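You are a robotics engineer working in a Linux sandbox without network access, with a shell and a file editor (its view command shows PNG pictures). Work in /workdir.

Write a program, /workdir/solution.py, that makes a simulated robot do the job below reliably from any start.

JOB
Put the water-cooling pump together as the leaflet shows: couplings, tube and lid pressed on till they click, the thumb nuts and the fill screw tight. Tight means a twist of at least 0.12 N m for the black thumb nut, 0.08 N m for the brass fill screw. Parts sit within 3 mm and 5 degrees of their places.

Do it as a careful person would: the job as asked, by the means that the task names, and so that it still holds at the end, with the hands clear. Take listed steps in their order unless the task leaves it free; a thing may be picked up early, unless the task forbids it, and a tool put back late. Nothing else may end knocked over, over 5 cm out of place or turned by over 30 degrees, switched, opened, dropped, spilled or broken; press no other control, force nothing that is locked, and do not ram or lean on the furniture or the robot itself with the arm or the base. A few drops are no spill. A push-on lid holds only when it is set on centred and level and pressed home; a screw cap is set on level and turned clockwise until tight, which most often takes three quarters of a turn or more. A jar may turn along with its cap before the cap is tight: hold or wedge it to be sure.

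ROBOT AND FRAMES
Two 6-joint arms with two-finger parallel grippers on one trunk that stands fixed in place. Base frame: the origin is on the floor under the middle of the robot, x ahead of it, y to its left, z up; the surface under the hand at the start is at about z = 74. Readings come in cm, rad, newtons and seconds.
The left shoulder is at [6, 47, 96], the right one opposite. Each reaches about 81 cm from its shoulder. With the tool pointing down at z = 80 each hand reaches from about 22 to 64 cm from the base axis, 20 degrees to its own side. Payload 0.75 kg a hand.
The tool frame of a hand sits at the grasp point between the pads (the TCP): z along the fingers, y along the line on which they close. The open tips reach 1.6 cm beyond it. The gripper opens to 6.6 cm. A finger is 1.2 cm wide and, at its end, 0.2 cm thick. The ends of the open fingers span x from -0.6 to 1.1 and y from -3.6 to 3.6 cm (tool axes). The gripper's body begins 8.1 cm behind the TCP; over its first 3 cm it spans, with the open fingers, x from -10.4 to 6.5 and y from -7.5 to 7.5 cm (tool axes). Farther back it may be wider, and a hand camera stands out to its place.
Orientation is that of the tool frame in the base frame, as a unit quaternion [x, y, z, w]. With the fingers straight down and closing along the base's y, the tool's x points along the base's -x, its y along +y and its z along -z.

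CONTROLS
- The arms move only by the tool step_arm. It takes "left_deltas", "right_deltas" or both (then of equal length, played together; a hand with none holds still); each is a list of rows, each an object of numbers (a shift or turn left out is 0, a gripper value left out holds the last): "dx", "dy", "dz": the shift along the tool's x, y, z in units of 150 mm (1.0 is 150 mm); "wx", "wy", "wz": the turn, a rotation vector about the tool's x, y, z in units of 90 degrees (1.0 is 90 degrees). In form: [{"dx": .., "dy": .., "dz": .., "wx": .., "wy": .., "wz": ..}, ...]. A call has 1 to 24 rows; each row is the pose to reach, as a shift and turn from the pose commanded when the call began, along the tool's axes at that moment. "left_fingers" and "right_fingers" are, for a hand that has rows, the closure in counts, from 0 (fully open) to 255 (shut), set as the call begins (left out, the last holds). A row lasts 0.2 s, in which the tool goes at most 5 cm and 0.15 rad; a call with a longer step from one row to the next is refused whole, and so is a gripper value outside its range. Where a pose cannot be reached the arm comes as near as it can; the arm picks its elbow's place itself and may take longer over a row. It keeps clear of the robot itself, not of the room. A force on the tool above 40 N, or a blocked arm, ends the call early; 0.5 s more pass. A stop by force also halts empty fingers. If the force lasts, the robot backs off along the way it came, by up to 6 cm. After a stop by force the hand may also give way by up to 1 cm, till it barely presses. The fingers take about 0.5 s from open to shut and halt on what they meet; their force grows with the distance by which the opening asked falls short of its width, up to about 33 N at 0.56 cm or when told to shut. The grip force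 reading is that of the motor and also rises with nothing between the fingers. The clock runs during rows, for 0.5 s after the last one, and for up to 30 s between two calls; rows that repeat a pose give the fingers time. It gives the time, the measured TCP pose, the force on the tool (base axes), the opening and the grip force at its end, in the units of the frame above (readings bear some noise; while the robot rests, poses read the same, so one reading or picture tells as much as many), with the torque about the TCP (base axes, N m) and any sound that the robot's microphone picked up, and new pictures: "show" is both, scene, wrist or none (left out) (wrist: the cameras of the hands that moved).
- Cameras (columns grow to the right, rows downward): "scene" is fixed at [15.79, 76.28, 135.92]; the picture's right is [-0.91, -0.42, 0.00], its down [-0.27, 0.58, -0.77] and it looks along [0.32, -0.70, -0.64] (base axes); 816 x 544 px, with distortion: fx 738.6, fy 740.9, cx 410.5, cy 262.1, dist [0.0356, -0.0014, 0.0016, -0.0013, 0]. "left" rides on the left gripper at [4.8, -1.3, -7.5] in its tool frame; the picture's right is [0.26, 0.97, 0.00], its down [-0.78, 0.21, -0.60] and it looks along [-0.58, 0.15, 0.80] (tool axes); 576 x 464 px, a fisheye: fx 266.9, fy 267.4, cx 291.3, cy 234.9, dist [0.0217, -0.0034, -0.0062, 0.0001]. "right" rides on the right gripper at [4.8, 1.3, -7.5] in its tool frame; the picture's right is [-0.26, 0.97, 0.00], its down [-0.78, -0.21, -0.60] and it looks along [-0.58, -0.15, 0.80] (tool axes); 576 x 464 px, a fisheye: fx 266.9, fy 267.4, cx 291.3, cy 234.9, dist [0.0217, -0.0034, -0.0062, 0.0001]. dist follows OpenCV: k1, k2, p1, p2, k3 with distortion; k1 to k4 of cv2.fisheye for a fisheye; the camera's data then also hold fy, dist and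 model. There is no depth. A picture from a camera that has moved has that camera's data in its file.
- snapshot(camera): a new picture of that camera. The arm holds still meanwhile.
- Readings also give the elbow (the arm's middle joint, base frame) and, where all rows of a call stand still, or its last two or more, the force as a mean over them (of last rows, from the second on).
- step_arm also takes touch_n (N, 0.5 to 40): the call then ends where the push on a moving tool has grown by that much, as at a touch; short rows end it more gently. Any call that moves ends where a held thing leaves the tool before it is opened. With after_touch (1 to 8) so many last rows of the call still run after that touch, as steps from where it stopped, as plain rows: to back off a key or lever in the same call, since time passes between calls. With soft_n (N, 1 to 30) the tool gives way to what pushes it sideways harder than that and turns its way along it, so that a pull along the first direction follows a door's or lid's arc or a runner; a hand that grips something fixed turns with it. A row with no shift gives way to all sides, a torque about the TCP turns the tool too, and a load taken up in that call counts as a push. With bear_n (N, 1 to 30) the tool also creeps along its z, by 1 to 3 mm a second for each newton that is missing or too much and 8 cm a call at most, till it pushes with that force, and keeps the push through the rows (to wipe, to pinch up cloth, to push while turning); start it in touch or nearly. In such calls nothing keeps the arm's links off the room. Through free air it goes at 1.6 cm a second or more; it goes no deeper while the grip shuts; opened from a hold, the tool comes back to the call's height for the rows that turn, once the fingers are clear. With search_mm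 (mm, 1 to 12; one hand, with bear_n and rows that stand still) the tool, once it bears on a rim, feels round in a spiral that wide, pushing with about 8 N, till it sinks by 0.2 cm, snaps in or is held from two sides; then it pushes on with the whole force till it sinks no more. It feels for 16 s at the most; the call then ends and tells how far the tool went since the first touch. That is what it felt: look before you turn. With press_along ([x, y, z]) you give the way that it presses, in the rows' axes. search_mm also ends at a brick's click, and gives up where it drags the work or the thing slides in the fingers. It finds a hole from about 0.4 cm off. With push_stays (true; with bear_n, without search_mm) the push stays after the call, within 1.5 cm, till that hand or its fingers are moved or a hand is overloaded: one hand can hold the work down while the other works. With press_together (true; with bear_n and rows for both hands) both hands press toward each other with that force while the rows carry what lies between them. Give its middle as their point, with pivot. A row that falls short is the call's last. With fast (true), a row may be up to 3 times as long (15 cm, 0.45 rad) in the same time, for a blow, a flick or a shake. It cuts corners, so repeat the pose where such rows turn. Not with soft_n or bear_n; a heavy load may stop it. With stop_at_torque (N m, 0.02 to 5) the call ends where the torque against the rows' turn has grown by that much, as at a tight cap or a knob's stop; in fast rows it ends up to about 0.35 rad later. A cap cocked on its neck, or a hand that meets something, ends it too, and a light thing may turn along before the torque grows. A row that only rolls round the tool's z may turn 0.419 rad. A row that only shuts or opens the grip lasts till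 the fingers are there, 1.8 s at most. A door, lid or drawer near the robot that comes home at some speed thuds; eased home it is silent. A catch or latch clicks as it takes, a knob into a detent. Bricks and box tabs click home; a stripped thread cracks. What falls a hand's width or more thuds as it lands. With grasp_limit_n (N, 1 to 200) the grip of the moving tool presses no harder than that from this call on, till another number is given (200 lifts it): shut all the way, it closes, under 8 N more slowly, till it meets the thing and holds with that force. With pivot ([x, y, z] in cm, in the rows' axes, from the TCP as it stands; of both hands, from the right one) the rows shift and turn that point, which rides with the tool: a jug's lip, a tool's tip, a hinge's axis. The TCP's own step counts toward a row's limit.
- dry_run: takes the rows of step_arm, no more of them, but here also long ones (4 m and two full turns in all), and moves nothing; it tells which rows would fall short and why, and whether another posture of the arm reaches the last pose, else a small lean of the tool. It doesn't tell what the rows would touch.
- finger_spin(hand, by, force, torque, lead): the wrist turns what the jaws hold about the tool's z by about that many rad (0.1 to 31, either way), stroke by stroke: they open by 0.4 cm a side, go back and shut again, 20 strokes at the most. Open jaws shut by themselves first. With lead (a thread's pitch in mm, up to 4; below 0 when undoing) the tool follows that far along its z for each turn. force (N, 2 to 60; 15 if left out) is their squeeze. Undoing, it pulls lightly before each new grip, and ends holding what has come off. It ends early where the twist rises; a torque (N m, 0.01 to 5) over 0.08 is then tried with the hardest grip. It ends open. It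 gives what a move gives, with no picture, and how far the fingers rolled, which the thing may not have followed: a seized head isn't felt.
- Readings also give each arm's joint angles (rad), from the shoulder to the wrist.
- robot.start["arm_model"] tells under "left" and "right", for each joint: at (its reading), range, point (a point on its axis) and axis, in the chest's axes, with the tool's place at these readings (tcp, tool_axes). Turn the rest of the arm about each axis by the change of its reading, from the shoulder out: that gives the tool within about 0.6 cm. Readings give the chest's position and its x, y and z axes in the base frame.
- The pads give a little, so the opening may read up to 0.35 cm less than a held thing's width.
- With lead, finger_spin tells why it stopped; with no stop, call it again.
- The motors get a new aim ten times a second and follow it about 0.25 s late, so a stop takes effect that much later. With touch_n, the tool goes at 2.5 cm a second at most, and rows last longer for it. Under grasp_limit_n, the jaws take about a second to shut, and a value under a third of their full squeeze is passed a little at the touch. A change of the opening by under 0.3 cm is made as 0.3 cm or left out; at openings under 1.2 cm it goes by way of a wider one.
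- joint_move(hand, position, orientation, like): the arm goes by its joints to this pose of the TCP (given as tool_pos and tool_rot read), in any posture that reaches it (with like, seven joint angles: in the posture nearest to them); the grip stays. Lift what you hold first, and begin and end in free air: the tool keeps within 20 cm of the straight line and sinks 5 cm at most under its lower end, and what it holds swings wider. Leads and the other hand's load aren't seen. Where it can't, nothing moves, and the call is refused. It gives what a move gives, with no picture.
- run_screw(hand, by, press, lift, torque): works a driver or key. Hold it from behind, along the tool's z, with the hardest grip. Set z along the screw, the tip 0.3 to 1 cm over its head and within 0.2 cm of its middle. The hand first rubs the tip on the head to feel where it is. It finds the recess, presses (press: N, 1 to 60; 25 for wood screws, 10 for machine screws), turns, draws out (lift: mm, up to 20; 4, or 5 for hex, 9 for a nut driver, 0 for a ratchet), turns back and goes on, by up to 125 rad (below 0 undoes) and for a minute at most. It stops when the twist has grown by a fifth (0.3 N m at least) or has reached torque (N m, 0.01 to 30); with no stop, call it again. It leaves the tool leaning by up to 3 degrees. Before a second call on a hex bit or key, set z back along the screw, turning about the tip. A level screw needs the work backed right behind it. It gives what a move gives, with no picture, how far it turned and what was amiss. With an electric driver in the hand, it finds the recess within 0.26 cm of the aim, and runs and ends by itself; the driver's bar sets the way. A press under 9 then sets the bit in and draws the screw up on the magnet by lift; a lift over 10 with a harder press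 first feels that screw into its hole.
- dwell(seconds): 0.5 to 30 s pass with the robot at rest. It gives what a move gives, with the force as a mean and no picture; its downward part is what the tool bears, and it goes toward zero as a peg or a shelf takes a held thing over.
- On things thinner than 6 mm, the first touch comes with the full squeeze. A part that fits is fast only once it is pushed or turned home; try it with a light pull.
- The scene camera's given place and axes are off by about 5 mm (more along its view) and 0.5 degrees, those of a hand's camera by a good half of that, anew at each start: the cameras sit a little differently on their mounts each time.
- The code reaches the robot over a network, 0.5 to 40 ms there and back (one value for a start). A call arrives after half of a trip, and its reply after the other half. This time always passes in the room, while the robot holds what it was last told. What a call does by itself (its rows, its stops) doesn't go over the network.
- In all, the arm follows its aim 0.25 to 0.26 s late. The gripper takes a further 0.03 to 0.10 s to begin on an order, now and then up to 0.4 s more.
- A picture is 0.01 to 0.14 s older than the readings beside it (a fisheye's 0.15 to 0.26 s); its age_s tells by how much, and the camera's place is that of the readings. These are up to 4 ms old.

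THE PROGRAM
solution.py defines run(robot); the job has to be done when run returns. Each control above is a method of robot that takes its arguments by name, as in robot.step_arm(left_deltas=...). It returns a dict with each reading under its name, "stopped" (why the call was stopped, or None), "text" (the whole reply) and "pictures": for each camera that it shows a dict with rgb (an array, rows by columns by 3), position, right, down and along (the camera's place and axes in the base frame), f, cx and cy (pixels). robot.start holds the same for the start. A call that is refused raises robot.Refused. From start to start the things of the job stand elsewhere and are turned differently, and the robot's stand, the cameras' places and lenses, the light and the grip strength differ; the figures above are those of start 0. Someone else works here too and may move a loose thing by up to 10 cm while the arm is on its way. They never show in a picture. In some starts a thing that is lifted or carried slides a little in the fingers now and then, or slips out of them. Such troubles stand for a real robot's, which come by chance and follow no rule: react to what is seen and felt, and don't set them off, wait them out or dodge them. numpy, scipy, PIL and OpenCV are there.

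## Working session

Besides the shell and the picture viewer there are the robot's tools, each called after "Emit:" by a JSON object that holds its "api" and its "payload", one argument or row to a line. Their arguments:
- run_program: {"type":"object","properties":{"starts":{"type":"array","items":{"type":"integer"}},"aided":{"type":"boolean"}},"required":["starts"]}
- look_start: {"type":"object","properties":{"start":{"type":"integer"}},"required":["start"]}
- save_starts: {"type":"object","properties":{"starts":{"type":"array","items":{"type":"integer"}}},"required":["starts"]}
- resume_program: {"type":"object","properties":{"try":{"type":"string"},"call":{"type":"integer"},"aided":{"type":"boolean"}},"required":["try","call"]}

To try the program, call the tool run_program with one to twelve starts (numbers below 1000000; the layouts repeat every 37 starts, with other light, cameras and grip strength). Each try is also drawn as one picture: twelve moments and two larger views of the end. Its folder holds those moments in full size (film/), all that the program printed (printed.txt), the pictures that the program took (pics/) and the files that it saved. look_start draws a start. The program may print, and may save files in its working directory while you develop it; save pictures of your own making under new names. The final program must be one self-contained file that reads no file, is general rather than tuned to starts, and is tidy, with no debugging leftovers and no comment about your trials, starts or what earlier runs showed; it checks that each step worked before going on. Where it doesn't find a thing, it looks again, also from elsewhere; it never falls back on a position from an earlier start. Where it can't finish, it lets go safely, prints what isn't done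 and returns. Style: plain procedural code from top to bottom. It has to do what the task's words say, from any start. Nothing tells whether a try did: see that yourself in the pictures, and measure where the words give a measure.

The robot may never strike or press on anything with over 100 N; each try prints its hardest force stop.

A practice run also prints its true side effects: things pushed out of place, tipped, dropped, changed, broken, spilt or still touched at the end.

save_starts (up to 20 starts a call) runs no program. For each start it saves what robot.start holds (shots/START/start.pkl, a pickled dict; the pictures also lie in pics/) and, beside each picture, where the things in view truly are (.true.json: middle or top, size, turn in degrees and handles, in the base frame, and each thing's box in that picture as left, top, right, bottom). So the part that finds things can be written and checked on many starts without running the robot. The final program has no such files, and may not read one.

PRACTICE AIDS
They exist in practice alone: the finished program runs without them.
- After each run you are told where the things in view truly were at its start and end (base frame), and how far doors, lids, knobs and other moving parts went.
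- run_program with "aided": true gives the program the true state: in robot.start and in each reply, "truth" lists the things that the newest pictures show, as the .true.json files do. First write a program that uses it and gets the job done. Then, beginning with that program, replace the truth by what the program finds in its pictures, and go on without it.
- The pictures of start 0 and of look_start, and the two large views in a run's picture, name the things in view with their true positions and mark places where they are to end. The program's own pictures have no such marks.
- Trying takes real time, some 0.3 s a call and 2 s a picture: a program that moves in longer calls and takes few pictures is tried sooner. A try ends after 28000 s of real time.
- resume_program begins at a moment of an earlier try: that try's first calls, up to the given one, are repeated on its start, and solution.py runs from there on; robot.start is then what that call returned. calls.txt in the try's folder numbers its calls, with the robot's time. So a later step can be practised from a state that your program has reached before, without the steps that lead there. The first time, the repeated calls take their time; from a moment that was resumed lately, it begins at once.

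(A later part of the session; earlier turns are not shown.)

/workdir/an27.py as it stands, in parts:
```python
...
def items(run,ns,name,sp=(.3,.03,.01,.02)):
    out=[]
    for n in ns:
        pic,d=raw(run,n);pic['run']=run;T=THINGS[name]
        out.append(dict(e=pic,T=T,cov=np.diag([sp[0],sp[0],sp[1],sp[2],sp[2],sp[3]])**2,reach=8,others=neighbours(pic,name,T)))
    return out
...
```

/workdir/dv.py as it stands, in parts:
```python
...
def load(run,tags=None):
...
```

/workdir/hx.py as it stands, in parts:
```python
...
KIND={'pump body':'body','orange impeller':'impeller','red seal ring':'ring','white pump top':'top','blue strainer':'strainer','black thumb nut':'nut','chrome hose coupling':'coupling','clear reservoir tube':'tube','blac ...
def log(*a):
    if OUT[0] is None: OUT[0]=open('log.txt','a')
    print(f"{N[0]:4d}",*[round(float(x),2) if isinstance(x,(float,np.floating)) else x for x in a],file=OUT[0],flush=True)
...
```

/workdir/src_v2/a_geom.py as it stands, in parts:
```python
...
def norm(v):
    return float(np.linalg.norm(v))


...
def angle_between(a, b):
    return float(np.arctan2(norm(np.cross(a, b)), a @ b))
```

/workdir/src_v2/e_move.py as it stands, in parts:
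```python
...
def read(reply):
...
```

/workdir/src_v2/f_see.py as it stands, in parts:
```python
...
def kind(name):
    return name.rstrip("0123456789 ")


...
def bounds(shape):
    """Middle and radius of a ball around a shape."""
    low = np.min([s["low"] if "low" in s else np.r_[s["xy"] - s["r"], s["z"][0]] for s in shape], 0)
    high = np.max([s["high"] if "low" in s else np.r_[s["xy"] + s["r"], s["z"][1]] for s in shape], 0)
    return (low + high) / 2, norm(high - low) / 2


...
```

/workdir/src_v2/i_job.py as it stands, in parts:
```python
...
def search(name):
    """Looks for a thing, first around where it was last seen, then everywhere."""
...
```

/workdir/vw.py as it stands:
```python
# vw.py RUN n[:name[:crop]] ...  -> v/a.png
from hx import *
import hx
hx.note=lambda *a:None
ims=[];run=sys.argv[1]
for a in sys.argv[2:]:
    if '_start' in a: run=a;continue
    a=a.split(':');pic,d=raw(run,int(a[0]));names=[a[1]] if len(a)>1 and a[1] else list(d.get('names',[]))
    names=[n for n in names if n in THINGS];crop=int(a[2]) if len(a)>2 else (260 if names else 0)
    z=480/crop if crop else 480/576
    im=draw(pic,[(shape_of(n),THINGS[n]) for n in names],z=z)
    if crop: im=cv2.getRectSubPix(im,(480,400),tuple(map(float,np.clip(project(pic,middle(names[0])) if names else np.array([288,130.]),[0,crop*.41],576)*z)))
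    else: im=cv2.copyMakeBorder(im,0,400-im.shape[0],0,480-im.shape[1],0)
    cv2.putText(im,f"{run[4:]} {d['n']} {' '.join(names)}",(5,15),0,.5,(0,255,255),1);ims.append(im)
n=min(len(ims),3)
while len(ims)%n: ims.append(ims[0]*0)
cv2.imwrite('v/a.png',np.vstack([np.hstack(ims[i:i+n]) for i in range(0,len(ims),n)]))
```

```bash
cd /workdir && for s in 6 9 10 11 12; do echo "== $s"; awk '/===== nut 1/,/PRINT/' runs/041_start$s/log.txt | awk '{print} /PRINT/{exit}' | grep -v " grip \|rival\|bring\|check \|took\|relay\|down\|lined" | cut -c1-170 | sed 's/stroke nut . \[[^]]*\]/stroke/; s/ERR.*//'; done
```

```text
== 6
 149 ===== nut 1 t 284.7 cpu 37.36
 193 pump 0.95 359 [ 0.01 -0.12 -0.1   0.01 -0.   -0.  ]
 196 pump 0.92 316 [-0.01 -0.01  0.01 -0.   -0.    0.  ]
 198 sunk nut 1 [0.03 0.04 0.52] TRUE [-0.   -0.01  0.46] tilt 0 yaw 204 
 200 pulled nut 1 [ 0.11 -0.23  0.5 ] [-0.14 -0.04  0.07] [ 2.2 -1.8 -2.6] 
 205 pump 0.86 381 [ 0.   -0.18  0.03 -0.   -0.   -0.03]
 210 stroke 1.8 5.63 False 1.4 TRUE [ 0.02 -0.03  0.26] tilt 0 yaw -91 
 214 pump 0.83 375 [-0.31 -0.07  0.01  0.    0.   -0.04]
 218 stroke 2.7 5.63 False 1.4 TRUE [-0.03 -0.03  0.26] tilt 0 yaw -47 
 222 pump 0.81 377 [-0.29 -0.22  0.01 -0.   -0.   -0.04]
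 226 stroke 3.59 5.63 False 1.4 TRUE [ 0.02 -0.03  0.16] tilt 0 yaw -3 
 230 pump 0.81 367 [-0.23 -0.09 -0.04 -0.    0.   -0.04]
 235 stroke 4.49 5.62 False 1.46 TRUE [ 0.09 -0.03  0.06] tilt 0 yaw 40 
 239 pump 0.81 336 [-0.33 -0.21  0.03  0.   -0.   -0.04]
 244 stroke 5.38 5.62 False 1.46 TRUE [-0.03 -0.01  0.06] tilt 0 yaw 86 
 248 pump 0.8 320 [-0.35 -0.22 -0.01 -0.   -0.   -0.05]
 253 stroke 6.28 5.62 False 1.43 TRUE [-0.03  0.01 -0.04] tilt 0 yaw 194 
 257 pump 0.81 308 [-0.37 -0.18  0.   -0.   -0.   -0.06]
 260   > ['stopped in row 23 (left hand): the held thing left the tool; the commanded pose is now the measured one']
 261 stroke 6.28 2.81 False 0.0 TRUE [ 0.06 -0.   -0.04] tilt 0 yaw 192 
 265 pump 0.16 475 [-0.48 -0.23  0.12  0.    0.    0.03]
 265 PRINT nut 1: the pump is not where it was
== 9
 138 ===== nut 1 t 260.6 cpu 31.69
 176 pump 0.86 365 [-0.15 -0.   -0.12  0.01  0.    0.  ]
 180 pump 0.91 331 [ 0.09 -0.15  0.07 -0.01 -0.    0.  ]
 184 pump 0.91 337 [-0.    0.03  0.03  0.    0.    0.  ]
 188 pump 0.93 314 [-0.   -0.02 -0.03 -0.   -0.   -0.  ]
 191 pump 0.91 315 [-0.07  0.1   0.02  0.    0.   -0.  ]
 193 sunk nut 1 [0.18 0.12 0.54] TRUE [ 0.01 -0.02  0.46] tilt 0 yaw 148 
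 195 pulled nut 1 [0.19 0.11 0.53] [-0.03 -0.02  0.07] [-2.4  1.6 -4.8] 
 200 pump 0.82 434 [ 0.24 -0.11  0.03 -0.    0.   -0.02]
 204 stroke 1.81 5.63 False 1.45 TRUE [-0.03  0.09  0.26] tilt 0 yaw 216 
 208 pump 0.83 436 [-0.12 -0.01  0.02 -0.   -0.   -0.01]
 212 stroke 2.71 5.62 False 1.45 TRUE [-0.07 -0.01  0.26] tilt 0 yaw 256 
 216 pump 0.88 434 [-0.28 -0.06 -0.05  0.    0.   -0.02]
 220 stroke 3.6 5.62 False 1.48 TRUE [ 0.   -0.    0.16] tilt 0 yaw -64 
 224 pump 0.86 430 [-0.12 -0.1  -0.01 -0.   -0.   -0.02]
 230 stroke 4.5 5.64 False 1.48 TRUE [-0.03  0.11  0.06] tilt 0 yaw -25 
 234 pump 0.87 432 [-0.12  0.11  0.02  0.    0.   -0.02]
 239 stroke 5.39 5.62 False 1.48 TRUE [ 0.04  0.02 -0.04] tilt 0 yaw 13 
 243 pump 0.85 435 [-0.21 -0.05 -0.01 -0.    0.   -0.03]
 248 stroke 6.29 5.63 False 1.25 TRUE [-0.09  0.05 -0.04] tilt 0 yaw 138 
 252 pump 0.85 405 [-0.72 -0.17 -0.02 -0.   -0.   -0.08]
 256 stroke 6.3 0.08 True 1.45 TRUE [-0.09  0.05 -0.04] tilt 0 yaw 137 
 260 pump 0.83 421 [ 0.02 -0.03  0.02  0.   -0.    0.  ]
 266 stroke 6.32 0.08 True 1.45 TRUE [ 0.02 -0.04 -0.04] tilt 0 yaw 137 
 274 pump 0.84 690 [ 0.06 -0.11 -0.02 -0.   -0.    0.  ]
 274 left nut 1 [-0.02  0.03  0.19] 0.92 0.93 [ 0.01 -0.01  1.  ] TRUE [ 0.02 -0.04 -0.04] tilt 0 yaw 137 
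 274 ===== nut 2 t 493.0 cpu 34.95
 317 pump 0.75 334 [-0.1   0.01  0.06 -0.    0.    0.  ]
 321 pump 0.75 306 [ 0.03  0.   -0.01  0.   -0.    0.  ]
 325 pump 0.74 297 [-0.01 -0.01  0.02 -0.   -0.   -0.  ]
 327 sunk nut 2 [-0.09 -0.02  0.43] TRUE [-0.01 -0.06  0.46] tilt 0 yaw 90 
 330 pulled nut 2 [-0.12 -0.67  0.38] [-0.15 -0.02  0.04] [-0.2 -0.9 -7.5] 
 335 pump 0.78 204 [-0.42  0.22 -0.01  0.   -0.    0.04]
 341 stroke 1.82 5.64 False 1.48 TRUE [-0.07 -0.14  0.26] tilt 0 yaw 150 
 345 pump 0.78 205 [-0.04 -0.02 -0.04 -0.   -0.    0.01]
 349 stroke 2.72 5.62 False 1.45 TRUE [ 0.03 -0.13  0.26] tilt 0 yaw 187 
 353 pump 0.78 208 [-0.03  0.02  0.    0.    0.    0.  ]
 357 stroke 3.62 5.63 False 1.45 TRUE [-0.01  0.08  0.16] tilt 0 yaw 225 
 361 pump 0.76 208 [-0.05  0.06  0.01 -0.   -0.    0.01]
 366 stroke 4.51 5.63 False 1.45 TRUE [-0.04 -0.02  0.06] tilt 0 yaw 263 
 370 pump 0.73 212 [-0.16  0.09  0.    0.    0.    0.02]
 376 stroke 5.41 5.63 False 1.48 TRUE [-0.07 -0.01 -0.04] tilt 0 yaw -60 
 380 pump 0.75 207 [-0.15  0.07  0.01  0.   -0.    0.02]
 384   > ['stopped in row 22 (left hand): the held thing left the tool; the commanded pose is now the measured one']
 385 stroke 5.41 5.5 False 0.0 TRUE [-0.01 -0.08 -0.04] tilt 0 yaw 85 
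 389 pump 0.09 143 [ 0.2   0.01 -0.04  0.    0.   -0.01]
 389 PRINT nut 2: the pump is not where it was
== 10
 196 ===== nut 1 t 376.5 cpu 36.78
 211 pump 0.89 387 [-0.23  0.13 -0.02  0.    0.   -0.  ]
 215 pump 0.85 386 [-0.02  0.05  0.01  0.   -0.    0.  ]
 219 pump 0.9 396 [-0.01 -0.01  0.02  0.   -0.   -0.  ]
 221 sunk nut 1 [-0.03 -0.01  0.51] TRUE [-0.01  0.01  0.46] tilt 0 yaw 128 
 223 pulled nut 1 [ 0.08 -0.26  0.45] [-0.03 -0.    0.01] [ 1.  -1.4 -5.3] 
 228 pump 0.88 473 [-0.08 -0.12  0.04 -0.01 -0.   -0.02]
 233 stroke 1.8 5.62 False 1.41 TRUE [-0.1   0.01  0.26] tilt 0 yaw 210 
 237 pump 0.88 474 [-0.2  -0.08 -0.   -0.   -0.   -0.03]
 243 stroke 2.69 5.62 False 1.45 TRUE [ 0.03 -0.03  0.26] tilt 0 yaw 251 
 247 pump 0.87 456 [-0.15 -0.04  0.01  0.    0.   -0.01]
 251 stroke 3.59 5.63 False 1.47 TRUE [-0.02 -0.02  0.16] tilt 0 yaw -70 
 255 pump 0.86 468 [-0.08 -0.05 -0.    0.   -0.   -0.02]
 260 stroke 4.48 5.63 False 1.49 TRUE [ 0.02 -0.03  0.06] tilt 0 yaw -30 
 264 pump 0.86 460 [-0.18 -0.06  0.01  0.   -0.   -0.03]
 271 stroke 5.38 5.63 False 1.49 TRUE [ 0.02 -0.03 -0.04] tilt 0 yaw 9 
 275 pump 0.85 446 [-0.26 -0.14 -0.02 -0.    0.   -0.03]
 281 stroke 6.28 5.63 False 1.39 TRUE [-0.07 -0.02 -0.04] tilt 0 yaw 119 
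 285 pump 0.83 427 [-0.58 -0.06  0.04  0.   -0.   -0.06]
 290 stroke 6.33 0.32 True 1.45 TRUE [-0.07 -0.02 -0.04] tilt 0 yaw 119 
 294 pump 0.81 434 [ 0.08 -0.1  -0.01 -0.   -0.   -0.  ]
 298 stroke 6.38 0.31 True 1.45 TRUE [-0.07 -0.02 -0.04] tilt 0 yaw 119 
 306 pump 0.81 744 [-0.04  0.05 -0.06  0.   -0.    0.  ]
 306 left nut 1 [0.02 0.01 0.11] 0.88 0.91 [ 0.03 -0.03  1.  ] TRUE [-0.07 -0.02 -0.04] tilt 0 yaw 119 
 306 ===== nut 2 t 575.7 cpu 39.34
 353 pump 0.78 256 [-0.02 -0.01 -0.04  0.    0.    0.  ]
 357 pump 0.73 225 [ 0.01 -0.02  0.02 -0.    0.   -0.  ]
 361 pump 0.72 219 [ 0.01 -0.    0.01 -0.    0.   -0.  ]
 363 sunk nut 2 [-0.03 -0.06  0.46] TRUE [-0.03  0.03  0.46] tilt 0 yaw 238 
 365 pulled nut 2 [ 0.01 -0.27  0.37] [-0.12 -0.01 -0.  ] [ 1.1 -1.5 -8.6] 
 370 pump 0.85 172 [-0.19 -0.    0.   -0.    0.    0.01]
 374 stroke 1.81 5.63 False 1.45 TRUE [-0.02  0.03  0.26] tilt 0 yaw -49 
 378 pump 0.82 174 [-0.18  0.33  0.    0.   -0.    0.01]
 382 stroke 2.71 5.62 False 1.45 TRUE [-0.03 -0.07  0.26] tilt 0 yaw -9 
 386 pump 0.8 177 [-0.13  0.28 -0.01 -0.    0.    0.  ]
 390 stroke 3.6 5.63 False 1.47 TRUE [0.03 0.03 0.16] tilt 0 yaw 28 
 394 pump 0.76 179 [-0.17  0.16  0.    0.    0.    0.02]
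 399 stroke 4.5 5.64 False 1.49 TRUE [ 0.06 -0.08  0.06] tilt 0 yaw 65 
 403 pump 0.7 193 [-0.21  0.07  0.    0.   -0.    0.02]
 409 stroke 5.39 5.62 False 1.49 TRUE [ 0.03  0.02 -0.04] tilt 0 yaw 102 
 413 pump 0.68 197 [-0.22  0.12 -0.02  0.   -0.    0.02]
 418 stroke 6.29 5.61 False 1.18 TRUE [-0.   -0.08 -0.04] tilt 0 yaw 232 
 422 pump 0.39 225 [-0.43 -0.04 -0.01  0.   -0.    0.03]
 422 PRINT nut 2: the pump is not where it was
== 11
 173 ===== nut 1 t 326.7 cpu 36.9
 218 pump 0.89 537 [-0.12 -0.   -0.03 -0.    0.   -0.  ]
 222 pump 0.87 473 [ 0.03  0.02  0.04 -0.   -0.    0.  ]
 225 pump 0.88 479 [-0.03 -0.01  0.01  0.    0.    0.  ]
 229 pump 0.88 484 [ 0.03 -0.01  0.01  0.   -0.   -0.  ]
 231 sunk nut 1 [0.06 0.03 0.56] TRUE [0.04 0.02 0.46] tilt 0 yaw -109 
 233 pulled nut 1 [ 0.14 -0.19  0.5 ] [-0.08  0.22  0.03] [ 7.9 -8.1 -1.7] 
 238 pump 0.85 520 [-0.07  0.1  -0.02  0.    0.   -0.03]
 243 stroke 1.8 5.61 False 1.49 TRUE [-0.01 -0.07  0.26] tilt 0 yaw -37 
 247 pump 0.85 502 [-0.05  0.13  0.01  0.   -0.   -0.  ]
 253 stroke 2.69 5.62 False 1.46 TRUE [0.03 0.05 0.26] tilt 0 yaw 0 
 257 pump 0.84 485 [-0.21  0.29 -0.02  0.    0.   -0.03]
 262 stroke 3.59 5.63 False 1.43 TRUE [-0.01  0.07  0.16] tilt 0 yaw -315 
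 266 pump 0.79 409 [-0.14  0.18  0.02 -0.   -0.   -0.04]
 271 stroke 4.48 5.63 False 1.46 TRUE [-0.   -0.03  0.06] tilt 0 yaw -276 
 275 pump 0.8 418 [ 0.05 -0.13 -0.01 -0.   -0.   -0.02]
 280 stroke 5.38 5.64 False 1.49 TRUE [-0.03  0.07 -0.04] tilt 0 yaw -237 
 284 pump 0.78 424 [-0.16  0.3   0.02  0.    0.    0.01]
 289 stroke 6.28 5.63 False 1.46 TRUE [-0.07  0.09 -0.04] tilt 0 yaw -118 
 293 pump 0.79 416 [-0.02  0.17 -0.02 -0.   -0.   -0.04]
 297   > ['stopped in row 20 (left hand): the held thing left the tool; the commanded pose is now the measured one']
 298 stroke 6.28 5.31 False 0.0 TRUE [-0.06 -0.08 -0.04] tilt 0 yaw -120 
 302 pump 0.12 419 [-0.25 -0.19 -0.   -0.    0.   -0.01]
 302 PRINT nut 1: the pump is not where it was
== 12
 219 ===== nut 1 t 388.4 cpu 39.27
 265 pump 0.76 376 [-0.07  0.05  0.03  0.    0.   -0.  ]
 269 pump 0.91 366 [ 0.08 -0.09 -0.02  0.    0.   -0.  ]
 273 pump 0.91 363 [ 0.01 -0.   -0.   -0.   -0.   -0.  ]
 277 pump 0.91 359 [ 0.01  0.   -0.   -0.    0.   -0.  ]
 281 pump 0.92 369 [ 0.07 -0.04 -0.01  0.    0.    0.  ]
 283 sunk nut 1 [-0.16  0.07  0.52] TRUE [-0.02 -0.14  0.46] tilt 0 yaw -44 
 285 pulled nut 1 [-0.22  0.18  0.45] [-0.01  0.05 -0.  ] [ 7.1 -6.3 -4.1] 
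 290 pump 0.84 432 [-0.08  0.16 -0.01 -0.    0.    0.01]
 295 stroke 1.8 5.62 False 1.38 TRUE [-0.01 -0.05  0.26] tilt 0 yaw 26 
 299 pump 0.87 364 [ 0.04  0.54 -0.    0.    0.    0.05]
 303 stroke 2.7 5.63 False 1.45 TRUE [ 0.06 -0.04  0.26] tilt 0 yaw 68 
 307 pump 0.83 368 [ 0.    0.24 -0.01  0.   -0.    0.04]
 311 stroke 3.59 5.62 False 1.38 TRUE [0.02 0.02 0.16] tilt 0 yaw 113 
 315 pump 0.83 365 [ 0.04  0.2  -0.   -0.   -0.    0.04]
 320 stroke 4.48 5.62 False 1.4 TRUE [0.02 0.01 0.06] tilt 0 yaw 156 
 324 pump 0.81 359 [-0.08  0.27  0.01  0.    0.    0.02]
 329 stroke 5.38 5.62 False 1.45 TRUE [-0.01  0.08 -0.04] tilt 0 yaw 196 
 333 pump 0.84 344 [ 0.04  0.46  0.    0.   -0.    0.04]
 338 stroke 6.27 5.61 False 1.47 TRUE [-0.    0.06 -0.04] tilt 0 yaw -53 
 342 pump 0.87 369 [-0.11  0.34  0.    0.   -0.    0.04]
 347 stroke 6.52 1.57 True 1.45 TRUE [ 0.03 -0.05 -0.04] tilt 0 yaw -55 
 351 pump 0.81 358 [ 0.03 -0.03  0.06 -0.   -0.    0.02]
 357   > ['stopped in row 11 (left hand): the held thing left the tool; the commanded pose is now the measured one']
 358 stroke 6.52 4.21 False 0.0 TRUE [-0.    0.06 -0.04] tilt 0 yaw -54 
 362 pump 0.11 347 [ 0.31  0.2  -0.05 -0.    0.   -0.01]
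 362 PRINT nut 1: the pump is not where it was
```

```bash
cd /workdir && awk '/===== ring/,/PRINT/' runs/041_start3/log.txt | head -32 | cut -c1-170; echo; awk '/===== ring/,/PRINT/' runs/041_start2/log.txt | head -24| cut -c1-170; echo; grep -h "took ring\|left ring" runs/041_start*/log.txt | cut -c1-170; head -5 runs/041_start6/calls.txt; ls runs/041_start6
```

```text
 115 ===== ring t 231.7 cpu 36.11
 116 relay ring left [38.7  22.49 77.01] 0 0 [31. 12. 74.]
 121 check ring 0.98 255 [ 0.02  0.12 -0.02 -0.   -0.   -0.07]
 125 took ring 0.36 0.45
 127 grip ring 0.97 [-0.14  0.22 -0.    0.01 -0.02 -0.17] 0.36
 130 grip ring 0.98 [-0.14  0.22 -0.    0.02 -0.01 -0.18] 0.36
 132 down ring [ 0.19 -0.16  0.47 -0.01 -0.01 -0.  ]
 139 check ring 0.99 260 [-0.01  0.03  0.04 -0.    0.    0.04]
 140 relay ring right [28.96 12.28 76.31] 20 0 [47. -8. 74.]
 145 check ring 1.0 270 [-0.17  0.12  0.    0.   -0.    0.  ]
 150 took ring 0.05 1.3
 151 PRINT ring: the ring is not in the fingers as it should be
 153 ===== ring t 307.6 cpu 37.16
 162 seen ring 0.94 [30.99 11.93 74.19] [0. 0. 1.]
 162 seen ring 0.94 [30.99 11.93 74.19] [-0. -0.  1.]
 162 seen ring 0.94 [30.99 11.93 74.19] [-0. -0. -1.]
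 162 seen ring 0.94 [30.99 11.93 74.19] [ 0.  0. -1.]
 163 relay ring right [32.46 10.22 76.31] 20 0 [47. -8. 74.]
 168 check ring 0.99 268 [-0.04 -0.02 -0.02 -0.    0.    0.  ]
 174 took ring 0.0 1.3
 175 PRINT ring: the ring is not in the fingers as it should be
 177 ===== ring t 356.6 cpu 38.24
 187 seen ring 0.94 [30.28 12.49 74.19] [ 0. -0.  1.]
 187 seen ring 0.92 [30.3  12.5  74.19] [-0. -0.  1.]
 187 seen ring 0.94 [30.28 12.49 74.19] [-0. -0. -1.]
 187 seen ring 0.92 [30.3  12.5  74.19] [ 0.  0. -1.]
 188 relay ring right [28.24 13.46 76.31] 20 0 [47. -8. 74.]
 192 check ring 1.0 268 [ 0.02 -0.03 -0.02 -0.   -0.    0.  ]
 198 took ring 0.0 1.3
 199 PRINT ring: the ring is not in the fingers as it should be
 201 ===== ring t 404.7 cpu 39.3
 210 seen ring 0.92 [30.29 12.47 74.19] [-0. -0.  1.]

  97 ===== ring t 212.4 cpu 33.02
  98 bring ring left [31.6  26.95 77.01]
 103 check ring 0.99 254 [-0.    0.05  0.01 -0.   -0.   -0.  ]
 109 took ring 0.31 0.45
 111 grip ring 0.99 [-0.08  0.   -0.02  0.02 -0.   -0.02] 0.31
 117 grip ring 0.83 [-0.09  0.01 -0.03  0.01 -0.02 -0.02] 0.31
 117 pump 0.82 366 [-0.   -0.02  0.01  0.   -0.    0.  ]
 122 grip ring 0.87 [-0.08  0.01 -0.06  0.   -0.02 -0.02] 0.31
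 122 pump 0.75 385 [-0.01  0.03  0.01  0.   -0.    0.  ]
 122 lined ring [-0.17  0.25  1.2 ] TRUE [-0.09  0.27  1.05] tilt 1 yaw 297 ERR [ 0.09  0.01 -0.15] left
 125 grip ring 0.84 [-0.09  0.01 -0.06  0.02 -0.04 -0.02] 0.31
 125 pump 0.75 365 [ 0.02  0.   -0.   -0.    0.    0.  ]
 125 lined ring [0.   0.03 1.1 ] TRUE [0.05 0.02 0.95] tilt 1 yaw 297 ERR [ 0.05  0.02 -0.15] left
 132 pump 0.89 590 [ 0.02 -0.01  0.    0.   -0.01 -0.  ]
 132 left ring [-0.04  0.07  0.21] 0.73 0.96 [ 0.05 -0.07  1.  ] TRUE [-0.02  0.14 -0.05] tilt 4 yaw 297 ERR [ 0.05 -0.06 -0.26] left
 132 PRINT ring: the ring does not sit right
 134 ===== ring t 272.2 cpu 33.94
 134 PRINT ring: the ring can't be grasped
 136 ===== ring t 276.6 cpu 35.08
 136 PRINT ring: the ring can't be grasped
 138 ===== ring t 281.0 cpu 36.19
 138 PRINT ring: the ring can't be grasped
 140 ===== ring t 285.4 cpu 37.33
 140 PRINT ring: the ring can't be grasped

  86 took ring 0.38 0.35
 103 left ring [-0.08  0.04  0.07] 0.93 0.95 [-0.01 -0.    1.  ] TRUE [-0.1   0.03 -0.05] tilt 0 yaw 283 ERR [-0.02  0.   -0.12] left
 144 took ring 0.36 0.45
 164 left ring [ 0.01  0.01 -0.02] 0.97 0.94 [-0.02 -0.02  1.  ] TRUE [ 0.03  0.05 -0.05] tilt 0 yaw -67 ERR [ 0.03 -0.03 -0.03] left
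 105 took ring 0.31 0.45
 132 left ring [ 0.03 -0.03 -0.08] 0.84 0.89 [-0.01 -0.1   1.  ] TRUE [ 0.   -0.06 -0.05] tilt 0 yaw -50 ERR [-0.04  0.02  0.03] left
 155 took ring 0.32 0.35
 176 left ring [-0.   -0.02  0.04] 0.9 0.92 [-0.01 -0.02  1.  ] TRUE [ 0.01 -0.04 -0.05] tilt 0 yaw -90 ERR [ 0.02  0.02 -0.1 ] left
 109 took ring 0.31 0.45
 132 left ring [-0.04  0.07  0.21] 0.73 0.96 [ 0.05 -0.07  1.  ] TRUE [-0.02  0.14 -0.05] tilt 4 yaw 297 ERR [ 0.05 -0.06 -0.26] left
 157 took ring 0.32 0.45
 173 left ring [0.04 0.05 0.02] 0.9 0.96 [ 0.   -0.01  1.  ] TRUE [-0.    0.01 -0.05] tilt 0 yaw -73 ERR [-0.05  0.04 -0.07] left
 125 took ring 0.36 0.45
 150 took ring 0.05 1.3
 174 took ring 0.0 1.3
 198 took ring 0.0 1.3
 223 took ring 0.0 1.3
 251 took ring 0.05 1.3
 280 took ring 0.36 1.3
 155 took ring 0.31 0.45
 176 left ring [ 0.01  0.01 -0.02] 0.98 0.98 [0.01 0.   1.  ] TRUE [-0.    0.04 -0.05] tilt 0 yaw -75 ERR [-0.01 -0.03 -0.03] left
 104 took ring 0.31 0.45
 134 left ring [ 0.01 -0.02  0.02] 0.91 0.92 [-0.   -0.01  1.  ] TRUE [-0.04 -0.01 -0.05] tilt 0 yaw 294 ERR [-0.04 -0.01 -0.07] left
 100 took ring 0.34 0.45
 116 left ring [ 0.02 -0.   -0.09] 0.78 0.86 [ 0.13 -0.05  0.99] TRUE [ 0.   -0.14 -0.05] tilt 0 yaw -75 ERR [-0.03  0.13  0.04] left
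  82 took ring 0.35 0.35
 102 left ring [0.   0.04 0.01] 0.93 0.91 [-0.02  0.    1.  ] TRUE [-0.   -0.01 -0.05] tilt 0 yaw -76 ERR [-0.01  0.05 -0.06] left
1 2.9 s step_arm
2 5.2 s step_arm
3 5.8 s snapshot
4 8.4 s step_arm
5 8.9 s snapshot
calls.txt
ck
film
film.png
log.txt
logs.pkl
pics
printed.txt
raw
solution.py
```

```bash
cd /workdir && awk '/===== strainer/,/PRINT lid/' runs/041_start27/log.txt | grep -v "rival\| pump "| head -80 | cut -c1-190; python3 vw.py 041_start6 257::0 265::0 041_start3 151:ring 041_start2 132 041_start8 113::0 041_start1 114::0
```

```text
 880 ===== strainer t 1579.5 cpu 60.3
 881 bring strainer right [ 32.82 -44.37  79.45]
 884 check strainer 0.79 89 [-0.05  0.05 -0.04 -0.   -0.    0.01]
 889 took strainer 1.39 1.5
 891 grip strainer 0.88 [ 0.11 -0.09 -0.04  0.01  0.    0.  ] 1.39
 896 grip strainer 0.89 [ 0.1  -0.09 -0.03  0.01 -0.    0.  ] 1.39
 901 grip strainer 0.85 [ 0.1  -0.08 -0.04  0.01 -0.    0.  ] 1.39
 901 lined strainer [0.22 0.13 1.44] TRUE [0.17 0.07 1.3 ] tilt 0 yaw 44 ERR [-0.05  0.05 -0.14] right
 905 grip strainer 0.91 [ 0.11 -0.08 -0.04  0.01 -0.    0.  ] 1.39
 905 lined strainer [-0.04  0.04  1.39] TRUE [-0.11  0.07  1.3 ] tilt 0 yaw 45 ERR [-0.07 -0.04 -0.09] right
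 907 sunk strainer [-0.1   0.12  0.55] TRUE [-0.11  0.07  0.9 ] tilt 1 yaw 43 ERR [-0.02  0.04  0.35] right
 914 left strainer [-0.14  0.04  0.05] 0.91 0.89 [ 0.03 -0.05  1.  ] TRUE [0.1 0.  0. ] tilt 0 yaw 39 ERR [ 0.24  0.06 -0.05] right
 914 ===== tube t 1625.5 cpu 61.51
 915 relay tube right [ 26.2  -25.98  76.81] 0 0 [ 52.36 -34.99  76.43]
 918 check tube 0.8 281 [-0.09  0.06 -0.    0.    0.   -0.  ]
 922 took tube 4.51 4.55
 924 grip tube 0.84 [-0.04  0.03 -0.06  0.   -0.01 -0.  ] 4.51
 927 grip tube 0.91 [-0.04  0.02 -0.05  0.   -0.   -0.  ] 4.51
 930 down tube [ 0.21  0.14  0.16  0.   -0.01 -0.  ]
 937 check tube 0.83 280 [ 0.13  0.02  0.08  0.01 -0.01 -0.  ]
 938 relay tube right [ 48.02 -39.01  76.56] -34 0 [ 49. -38.  74.]
 942 check tube 0.87 246 [-0.14  0.06 -0.11 -0.01  0.02  0.01]
 946 took tube 4.62 4.55
 948 grip tube 0.93 [-0.13  0.01  0.03 -0.   -0.01  0.  ] 4.62
 953 grip tube 0.64 [-0.07  0.01  0.09 -0.    0.    0.01] 4.6
 955 down tube [ 0.17  0.09  0.01  0.   -0.    0.  ]
 963 check tube 0.59 275 [-0.08 -0.09 -0.02  0.    0.    0.  ]
 964 bring tube right [ 49.42 -37.94  77.48]
 968 check tube 0.52 265 [ 0.03  0.05  0.06 -0.    0.01  0.02]
 974 took tube 4.51 4.55
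 976 grip tube 0.63 [-0.14 -0.06  0.05  0.01 -0.    0.  ] 4.51
 981 grip tube 0.23 [ 0.07  0.15 -0.01 -0.01  0.01 -0.01] 4.49
 984 grip tube 0.17 [ 0.09  0.05 -0.04  0.01  0.02 -0.01] 4.49
 984 lined tube [-0.1   0.1   6.36] TRUE [-0.04  0.14  2.57] tilt 2 yaw 172 ERR [ 0.07  0.02 -3.79] right
 988 grip tube 0.72 [0. 0. 0. 0. 0. 0.] 4.51
 988 lined tube [-0.51  0.69  2.05] TRUE [1.23 0.99 0.67] tilt 23 yaw 169 ERR [ 1.74  0.26 -1.39] right
 992 grip tube 0.71 [0. 0. 0. 0. 0. 0.] 4.51
 992 lined tube [-1.12 -0.3   2.08] TRUE [0.6  0.21 0.67] tilt 23 yaw 169 ERR [ 1.02  0.   -2.03] right
 996 grip tube 0.74 [0. 0. 0. 0. 0. 0.] 4.49
 996 lined tube [-1.29 -0.34  2.1 ] TRUE [0.6  0.21 0.67] tilt 23 yaw 170 ERR [ 0.25  0.02 -2.42] right
 997   > ["right hand out of reach, approached as far as the arm can: row 3 (row 3: the arm would meet the robot's body; short by 0.3 cm and 0.105 rad)"]
 998   > ["right hand out of reach, approached as far as the arm can: row 1 (row 1: the arm would meet the robot's body; short by 0.8 cm and 0.105 rad)"]
 999   > ["right hand out of reach, approached as far as the arm can: row 1 (row 1: the arm would meet the robot's body; short by 0.8 cm and 0.105 rad)"]
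1000 grip tube 0.77 [-0.12  0.02 -0.32 -0.    0.13  0.  ] 4.49
1000 lined tube [-1.09 -0.22  2.12] TRUE [0.53 0.28 0.67] tilt 23 yaw 169 ERR [-0.3  -0.04 -2.22] right
1006 grip tube 0.75 [-0.14  0.02 -0.36 -0.    0.15  0.  ] 4.49
1009 down tube [-0.54  0.21 -0.   -0.    0.01  0.01]
1017 check tube 0.91 217 [ 0.12 -0.26  0.05  0.   -0.    0.01]
1017 PRINT tube: the tube sits askew in the fingers
1019 ===== tube t 1822.0 cpu 92.09
1020 relay tube right [ 49.78 -34.69  76.62] -34 0 [ 49. -38.  74.]
1023 check tube 0.75 250 [ 0.02  0.04  0.13 -0.01  0.01  0.  ]
1027 took tube 4.51 4.55
1029 grip tube 0.92 [ 0.01 -0.03 -0.01  0.   -0.02 -0.  ] 4.51
1034 grip tube 0.66 [ 0.01 -0.02 -0.04 -0.    0.01  0.01] 4.51
1036 down tube [ 0.08  0.16  0.02  0.   -0.    0.  ]
1045 check tube 0.55 278 [-0.05 -0.09 -0.05 -0.    0.   -0.  ]
1046 bring tube right [ 49.35 -37.85  77.45]
1050 check tube 0.5 269 [-0.05  0.02 -0.    0.    0.   -0.  ]
1056 took tube 4.6 4.55
1058 grip tube 0.53 [-0.2  -0.05  0.09 -0.01  0.01  0.  ] 4.6
1063 grip tube 0.64 [-0.16 -0.02 -0.04  0.    0.    0.  ] 4.6
1065 grip tube 0.64 [-0.16 -0.02 -0.03  0.01  0.    0.  ] 4.6
1065 lined tube [ 0.19 -0.05  6.04] TRUE [ 0.03 -0.07  5.87] tilt 1 yaw 221 ERR [-0.16  0.01 -0.17] right
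1069 grip tube 0.65 [-0.14 -0.01 -0.07  0.01  0.    0.  ] 4.6
1069 lined tube [ 0.05 -0.28  1.2 ] TRUE [-0.04 -0.28  1.07] tilt 1 yaw 221 ERR [-0.09 -0.   -0.13] right
1073 grip tube 0.68 [-0.14 -0.02 -0.07  0.01  0.   -0.  ] 4.6
1073 lined tube [0.03 0.13 1.49] TRUE [-0.04  0.14  1.37] tilt 1 yaw 221 ERR [-0.07 -0.01 -0.12] right
1077 grip tube 0.67 [-0.14 -0.02 -0.08  0.01  0.    0.  ] 4.6
1077 lined tube [ 0.03 -0.05  1.33] TRUE [ 0.03 -0.07  1.27] tilt 1 yaw 221 ERR [-0.    0.03 -0.06] right
1079 sunk tube [ 0.04 -0.03  0.2 ] TRUE [ 0.03 -0.07  0.07] tilt 1 yaw 221 ERR [-0.01  0.04 -0.13] right
1083   > ['heard: snap']
1083 pressed 15 [ 1.5  3.9 19.2] True
1085 clicked tube [0.02 0.01 0.06] [0.01 0.03 0.06] TRUE [ 0.03 -0.07 -0.03] tilt 0 yaw 221 ERR [ 0.    0.08 -0.09] right
1092 left tube [ 0.03 -0.    0.09] 0.53 0.52 [-0.    0.01  1.  ] TRUE [ 0.03 -0.07 -0.03] tilt 0 yaw 221 ERR [-0.01  0.07 -0.12] right
1092 ===== lid t 1922.9 cpu 95.07
1092 PRINT lid: the lid can't be grasped
```

View /workdir/v/a.png

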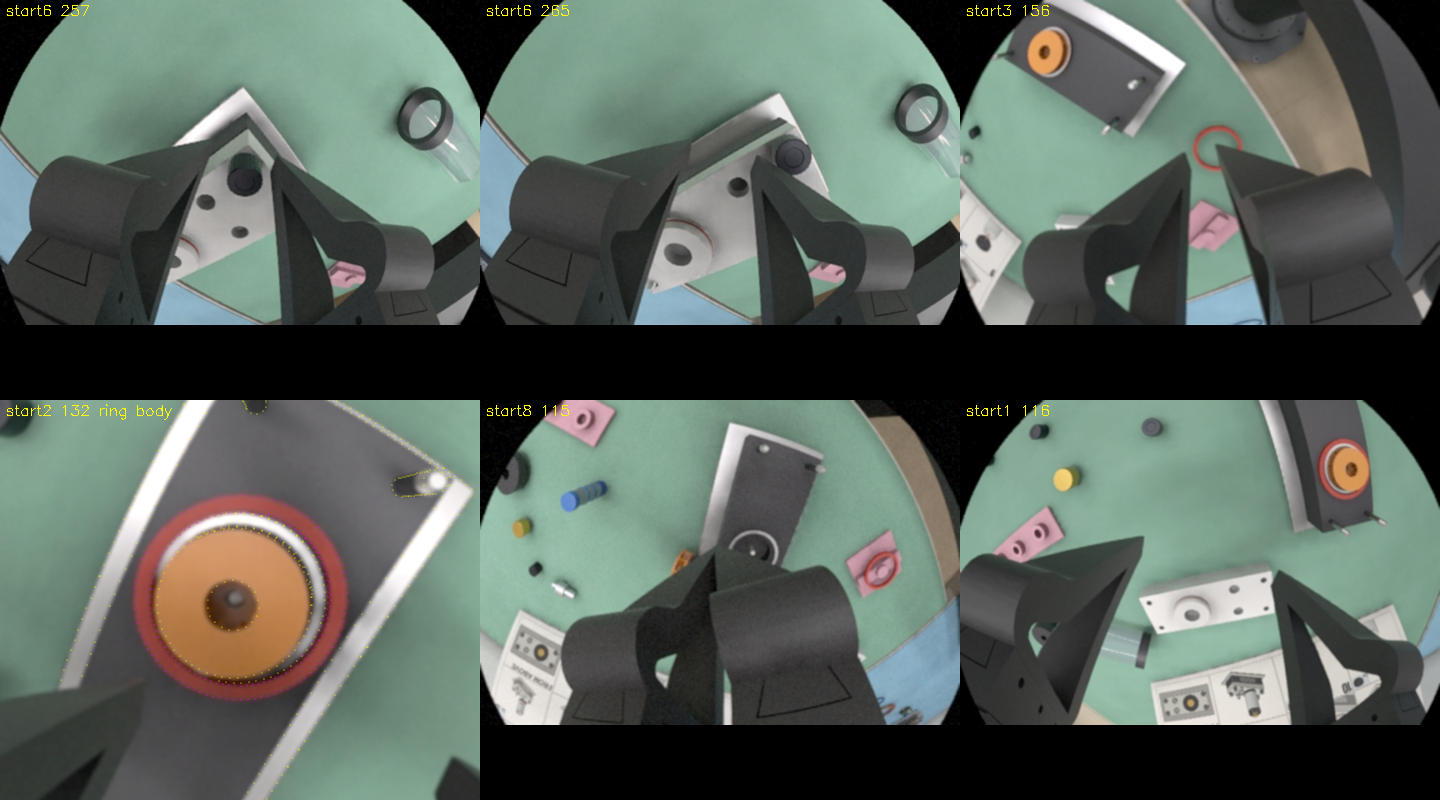

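```bash
cd /workdir && cat > t7.py <<'E'
# in-hand slides from the truth: change of the true centre in the tool frame between pictures of one hold
from hx import *
P=__builtins__.print
for run in sys.argv[1:]:
    run=run.split('/')[-1];L,M=pickle.load(open(f'runs/{run}/logs.pkl','rb'));prev=None;holds=0;out=[]
    for d in L:
        nm=d['held']
        if not nm or not d['truth'] or nm not in d['things']: prev=None;continue
        C=[t for t in d['truth'] if KIND.get(t['name'])==kind(nm)]
        if not C: continue
        c=at(d['things'][nm],bounds(SHAPES[kind(nm)])[0]);t=min(C,key=lambda t:norm(np.array(t['centre'])-c))
        # remove the frame offset using the other things in view
        offs=[np.array(u['centre'])-at(T,bounds(SHAPES[kind(k)])[0]) for k,T in d['things'].items() if k!=nm and k!='body' for u in d['truth'] if KIND.get(u['name'])==kind(k) and norm(np.array(u['centre'])-at(T,bounds(SHAPES[kind(k)])[0]))<1.2]
        off=np.median(offs,0)*[1,1,0] if offs else np.zeros(3)
        p=at(inv(d['tool']),np.array(t['centre'])-off);est=at(inv(d['tool']),c)
        if prev is None or prev[0]!=nm: holds+=1;ref=at(d['taken'],bounds(SHAPES[kind(nm)])[0]);pn='take'
        else: ref=prev[1];pn=prev[2]
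        if norm(p-ref)>.4: out.append(f"   {nm} {pn}->{d['n']} slid {p-ref} tilt {t['tilt']} pitch {angle_between(d['tool'][:3,2],-Z)/DEG:.0f} w {d['w']}")
        prev=(nm,p,d['n'])
    P(run,holds,'holds');[P(o) for o in out]
E
python3 t7.py runs/041_* runs/040_start7 runs/038_start27
```

```text
041_start1 2 holds
041_start10 7 holds
   ring take->146 slid [ 0.42 -0.09 -0.02] tilt 1 pitch 0 w 0.36
   top 174->179 slid [ 0.12 -0.37  0.26] tilt 2 pitch 0 w 5.56
041_start11 6 holds
   top 143->148 slid [ 0.58  0.12 -0.  ] tilt 0 pitch 0 w 5.58
   nut 1 213->218 slid [ 0.38 -0.19  0.04] tilt 0 pitch 1 w 1.49
   nut 1 318->323 slid [ 0.39  0.2  -0.04] tilt 27 pitch 1 w 1.46
041_start12 7 holds
   screw 59->63 slid [0.4  0.01 0.05] tilt 2 pitch 2 w 2.05
   nut 1 234->237 slid [ 0.42  0.36 -0.07] tilt 1 pitch 1 w 1.5
041_start2 2 holds
041_start27 21 holds
   nut 1 take->84 slid [ 0.58  0.09 -0.03] tilt 0 pitch 0 w 1.47
   nut 1 84->88 slid [-0.66 -0.03 -0.19] tilt 2 pitch 1 w 1.47
   ring take->159 slid [ 0.41 -0.24 -0.01] tilt 0 pitch 1 w 0.32
   top take->184 slid [-0.41 -0.29  0.08] tilt 0 pitch 0 w 5.56
   top 184->188 slid [ 0.57 -0.14  0.3 ] tilt 1 pitch 0 w 5.56
   nut 2 346->352 slid [-0.31 -0.37  0.09] tilt 2 pitch 2 w 1.45
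   nut 4 594->599 slid [-0.32 -0.3   0.17] tilt 4 pitch 4 w 1.49
   nut 4 605->610 slid [ 0.32  0.23 -0.23] tilt 3 pitch 4 w 1.45
   nut 4 631->637 slid [-0.3  -0.38  0.2 ] tilt 0 pitch 1 w 1.47
   coupling 1 take->733 slid [ 0.35 -0.3   0.25] tilt 90 pitch 34 w 1.64
   coupling 1 take->762 slid [0.37 0.32 0.12] tilt 1 pitch 0 w 0.97
   coupling 1 762->766 slid [-0.56 -0.01 -0.05] tilt 1 pitch 1 w 0.97
   strainer 891->896 slid [ 0.44 -0.36  0.18] tilt 1 pitch 0 w 1.39
   tube 976->981 slid [ 0.23 -0.44  3.79] tilt 2 pitch 1 w 4.49
   tube 984->988 slid [ 0.08 -0.05 -2.17] tilt 23 pitch 3 w 4.51
   tube 992->996 slid [-0.46 -0.09  0.24] tilt 23 pitch 48 w 4.49
   tube 1000->1006 slid [-0.44  0.5  -0.05] tilt 94 pitch 13 w 4.49
   tube 1058->1063 slid [ 0.31 -0.48  0.19] tilt 2 pitch 1 w 4.6
041_start3 3 holds
041_start4 18 holds
   screw take->990 slid [ 0.19 -0.34 -0.14] tilt 1 pitch 34 w 2.04
041_start5 24 holds
   ring 106->112 slid [ 0.56  0.44 -0.02] tilt 0 pitch 0 w 0.31
   top take->147 slid [0.41 0.18 0.04] tilt 0 pitch 0 w 5.58
   top 147->152 slid [-0.6  -0.34  0.02] tilt 0 pitch 1 w 5.58
   nut 1 195->200 slid [ 0.43 -0.31 -0.05] tilt 0 pitch 0 w 1.49
   nut 2 345->351 slid [ 0.36 -0.24 -0.05] tilt 0 pitch 0 w 1.46
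   nut 4 589->595 slid [ 0.64 -0.19 -0.03] tilt 0 pitch 0 w 1.49
   coupling 1 755->760 slid [0.06 0.35 0.39] tilt 2 pitch 58 w 1.64
   coupling 1 take->781 slid [-0.55 -0.17  0.19] tilt 1 pitch 0 w 0.96
   coupling 2 take->884 slid [-0.61 -0.08  0.14] tilt 1 pitch 0 w 0.96
   strainer 935->939 slid [ 0.4   0.21 -0.04] tilt 1 pitch 1 w 1.36
041_start6 5 holds
   nut 1 188->193 slid [ 0.43 -0.19 -0.09] tilt 1 pitch 1 w 1.48
041_start8 2 holds
041_start9 8 holds
   nut 2 408->414 slid [-0.16  0.01  0.43] tilt 10 pitch 12 w 1.45
040_start7 23 holds
   nut 1 take->206 slid [ 0.36 -0.21  0.01] tilt 1 pitch 0 w 1.43
   nut 1 206->211 slid [-0.51  0.28  0.03] tilt 1 pitch 1 w 1.43
   nut 3 take->474 slid [ 0.32  0.26 -0.04] tilt 0 pitch 0 w 1.48
   nut 3 474->479 slid [-0.34 -0.2   0.08] tilt 1 pitch 1 w 1.48
   nut 4 600->604 slid [ 0.29 -0.07  0.36] tilt 2 pitch 1 w 1.48
   nut 4 627->632 slid [-0.43  0.06  0.04] tilt 0 pitch 1 w 1.48
   strainer take->960 slid [ 0.58 -0.33  0.01] tilt 1 pitch 1 w 1.38
   strainer 960->965 slid [-0.31  0.48 -0.08] tilt 1 pitch 2 w 1.38
   tube take->1049 slid [ 0.39  0.06 -0.21] tilt 0 pitch 0 w 4.5
   tube 1049->1053 slid [-0.44  0.14  0.06] tilt 2 pitch 2 w 4.5
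   lid take->1112 slid [0.4  0.15 0.14] tilt 0 pitch 0 w 4.73
   screw take->1182 slid [0.48 0.07 0.12] tilt 1 pitch 0 w 2.05
   screw 1182->1187 slid [-0.52  0.05 -0.07] tilt 1 pitch 1 w 2.05
038_start27 14 holds
   lid 86->89 slid [-0.47  0.17 -0.18] tilt 1 pitch 0 w 4.77
   nut 1 take->111 slid [ 0.4   0.27 -0.02] tilt 1 pitch 1 w 1.47
   nut 1 111->115 slid [-0.4  -0.24 -0.21] tilt 1 pitch 1 w 1.47
   impeller take->159 slid [ 0.09 -0.39  0.14] tilt 1 pitch 1 w 3.28
   ring take->185 slid [ 0.47 -0.26 -0.02] tilt 1 pitch 1 w 0.34
   ring 185->190 slid [-0.41 -0.12 -0.04] tilt 1 pitch 2 w 0.34
   top take->223 slid [-0.38 -0.29  0.15] tilt 0 pitch 0 w 5.56
   top 245->249 slid [ 0.36 -0.24  0.06] tilt 1 pitch 0 w 5.56
   top 269->273 slid [ 0.34 -0.31 -0.03] tilt 0 pitch 0 w 5.56
   top 292->296 slid [ 0.34 -0.26  0.07] tilt 1 pitch 1 w 5.56
   top take->314 slid [-0.33 -0.14  0.58] tilt 17 pitch 15 w 5.56
   top 314->318 slid [ 0.34 -0.27  0.56] tilt 4 pitch 0 w 5.54
   top take->338 slid [-0.59 -0.11  0.59] tilt 21 pitch 15 w 5.54
   top 338->342 slid [ 0.39 -0.25  0.13] tilt 2 pitch 4 w 5.54
   top 386->391 slid [-0.03  0.25 -0.66] tilt 90 pitch 64 w 5.56
   top take->412 slid [0.41 0.12 0.4 ] tilt 90 pitch 34 w 5.56
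   top 412->416 slid [ 0.01 -0.06 -0.62] tilt 0 pitch 56 w 5.56
   top take->437 slid [0.39 0.14 0.08] tilt 0 pitch 0 w 5.56
   top 437->442 slid [-0.36  0.26 -0.11] tilt 1 pitch 1 w 5.56
```

```bash
cd /workdir
cat > t8.py <<'E'
from hx import *
import re
P=__builtins__.print
for run in sys.argv[1:]:
    run=run.split('/')[-1];L,M=pickle.load(open(f'runs/{run}/logs.pkl','rb'));txt=open(f'runs/{run}/log.txt').read();M={m[0]:m for m in M};s=run
    for m in re.finditer(r'(\d+) stroke (nut \d|screw) \[[^]]*\] (\S+) (\S+) (\S+) (\S+)',txt):
        n=int(m[1])-1
        if float(m[3])<2: s+='\n  '+m[2]
        s+=f" {m[3]}:"+(f"{(2.85-M[n][2][5])*1000:.0f}" if m[5]=='False' and float(m[6])>.5 else f"STOP({m[4]})" if m[5]=='True' else 'OUT')
    P(s)
E
python3 t8.py runs/041_start{4,5,6,9,10,11,12,27}
```

```text
041_start4
  nut 1 1.75:3 2.65:10 3.55:1 4.44:2 5.34:4 6.24:6 6.25:STOP(0.05) 6.37:STOP(0.8)
  nut 2 1.81:6 2.7:5 3.6:5 4.5:6 5.39:4 6.29:12 6.33:STOP(0.29) 6.39:STOP(0.35)
  nut 3 1.82:16 2.72:13 3.61:8 4.51:6 5.4:5 6.3:1 7.18:STOP(5.53) 7.19:STOP(0.07)
  nut 4 1.79:8 2.68:11 3.58:8 4.48:8 5.37:12 6.26:12 6.31:STOP(0.29) 6.34:STOP(0.17)
  screw 1.82:9 2.72:8 3.61:8 4.51:2 4.85:STOP(2.14) 4.86:STOP(0.08)
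041_start5
  nut 1 1.8:11 2.69:11 3.59:5 4.48:8 5.38:3 6.27:9 7.17:14 7.24:STOP(0.46) 7.32:STOP(0.46)
  nut 2 1.8:5 2.7:4 3.59:14 4.49:10 5.39:4 6.28:10 6.37:STOP(0.55) 6.47:STOP(0.62)
  nut 3 1.8:2 2.7:12 3.6:-5 4.49:7 5.39:14 6.28:13 6.45:STOP(1.03) 6.46:STOP(0.06)
  nut 4 1.8:9 2.69:4 3.59:8 4.48:8 5.38:15 6.27:12 6.4:STOP(0.79) 6.41:STOP(0.11)
  screw 1.82:10 2.72:8 3.62:4 4.51:10 4.84:STOP(2.03) 4.84:STOP(0.04)
041_start6
  nut 1 1.8:11 2.7:11 3.59:10 4.49:8 5.38:8 6.28:12 6.28:OUT
041_start9
  nut 1 1.81:11 2.71:9 3.6:10 4.5:3 5.39:9 6.29:8 6.3:STOP(0.08) 6.32:STOP(0.08)
  nut 2 1.82:3 2.72:12 3.62:5 4.51:6 5.41:4 5.41:OUT
041_start10
  nut 1 1.8:13 2.69:14 3.59:13 4.48:8 5.38:8 6.28:5 6.33:STOP(0.32) 6.38:STOP(0.31)
  nut 2 1.81:13 2.71:11 3.6:2 4.5:0 5.39:13 6.29:14
041_start11
  nut 1 1.8:14 2.69:8 3.59:8 4.48:10 5.38:-1 6.28:18 6.28:OUT
041_start12
  nut 1 1.8:6 2.7:4 3.59:7 4.48:7 5.38:12 6.27:16 6.52:STOP(1.57) 6.52:OUT
041_start27
  nut 1 1.69:9 2.58:4 3.48:5 4.38:12 5.27:4 6.17:12 6.19:STOP(0.13) 6.23:STOP(0.25)
  nut 2 1.82:10 2.71:9 3.61:8 4.5:11 5.4:5 6.29:11 6.3:STOP(0.05) 6.4:STOP(0.61)
  nut 3 1.82:14 2.72:7 3.61:14 4.51:8 5.4:13 6.2:STOP(5.03) 6.37:STOP(1.05) 6.7:STOP(2.04) 7.0:STOP(1.93) 7.18:STOP(1.14) 7.25:STOP(0.41)
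  nut 4 1.82:10 2.72:8 3.61:5 4.51:9 5.4:1 6.26:STOP(5.37) 6.27:STOP(0.06)
```

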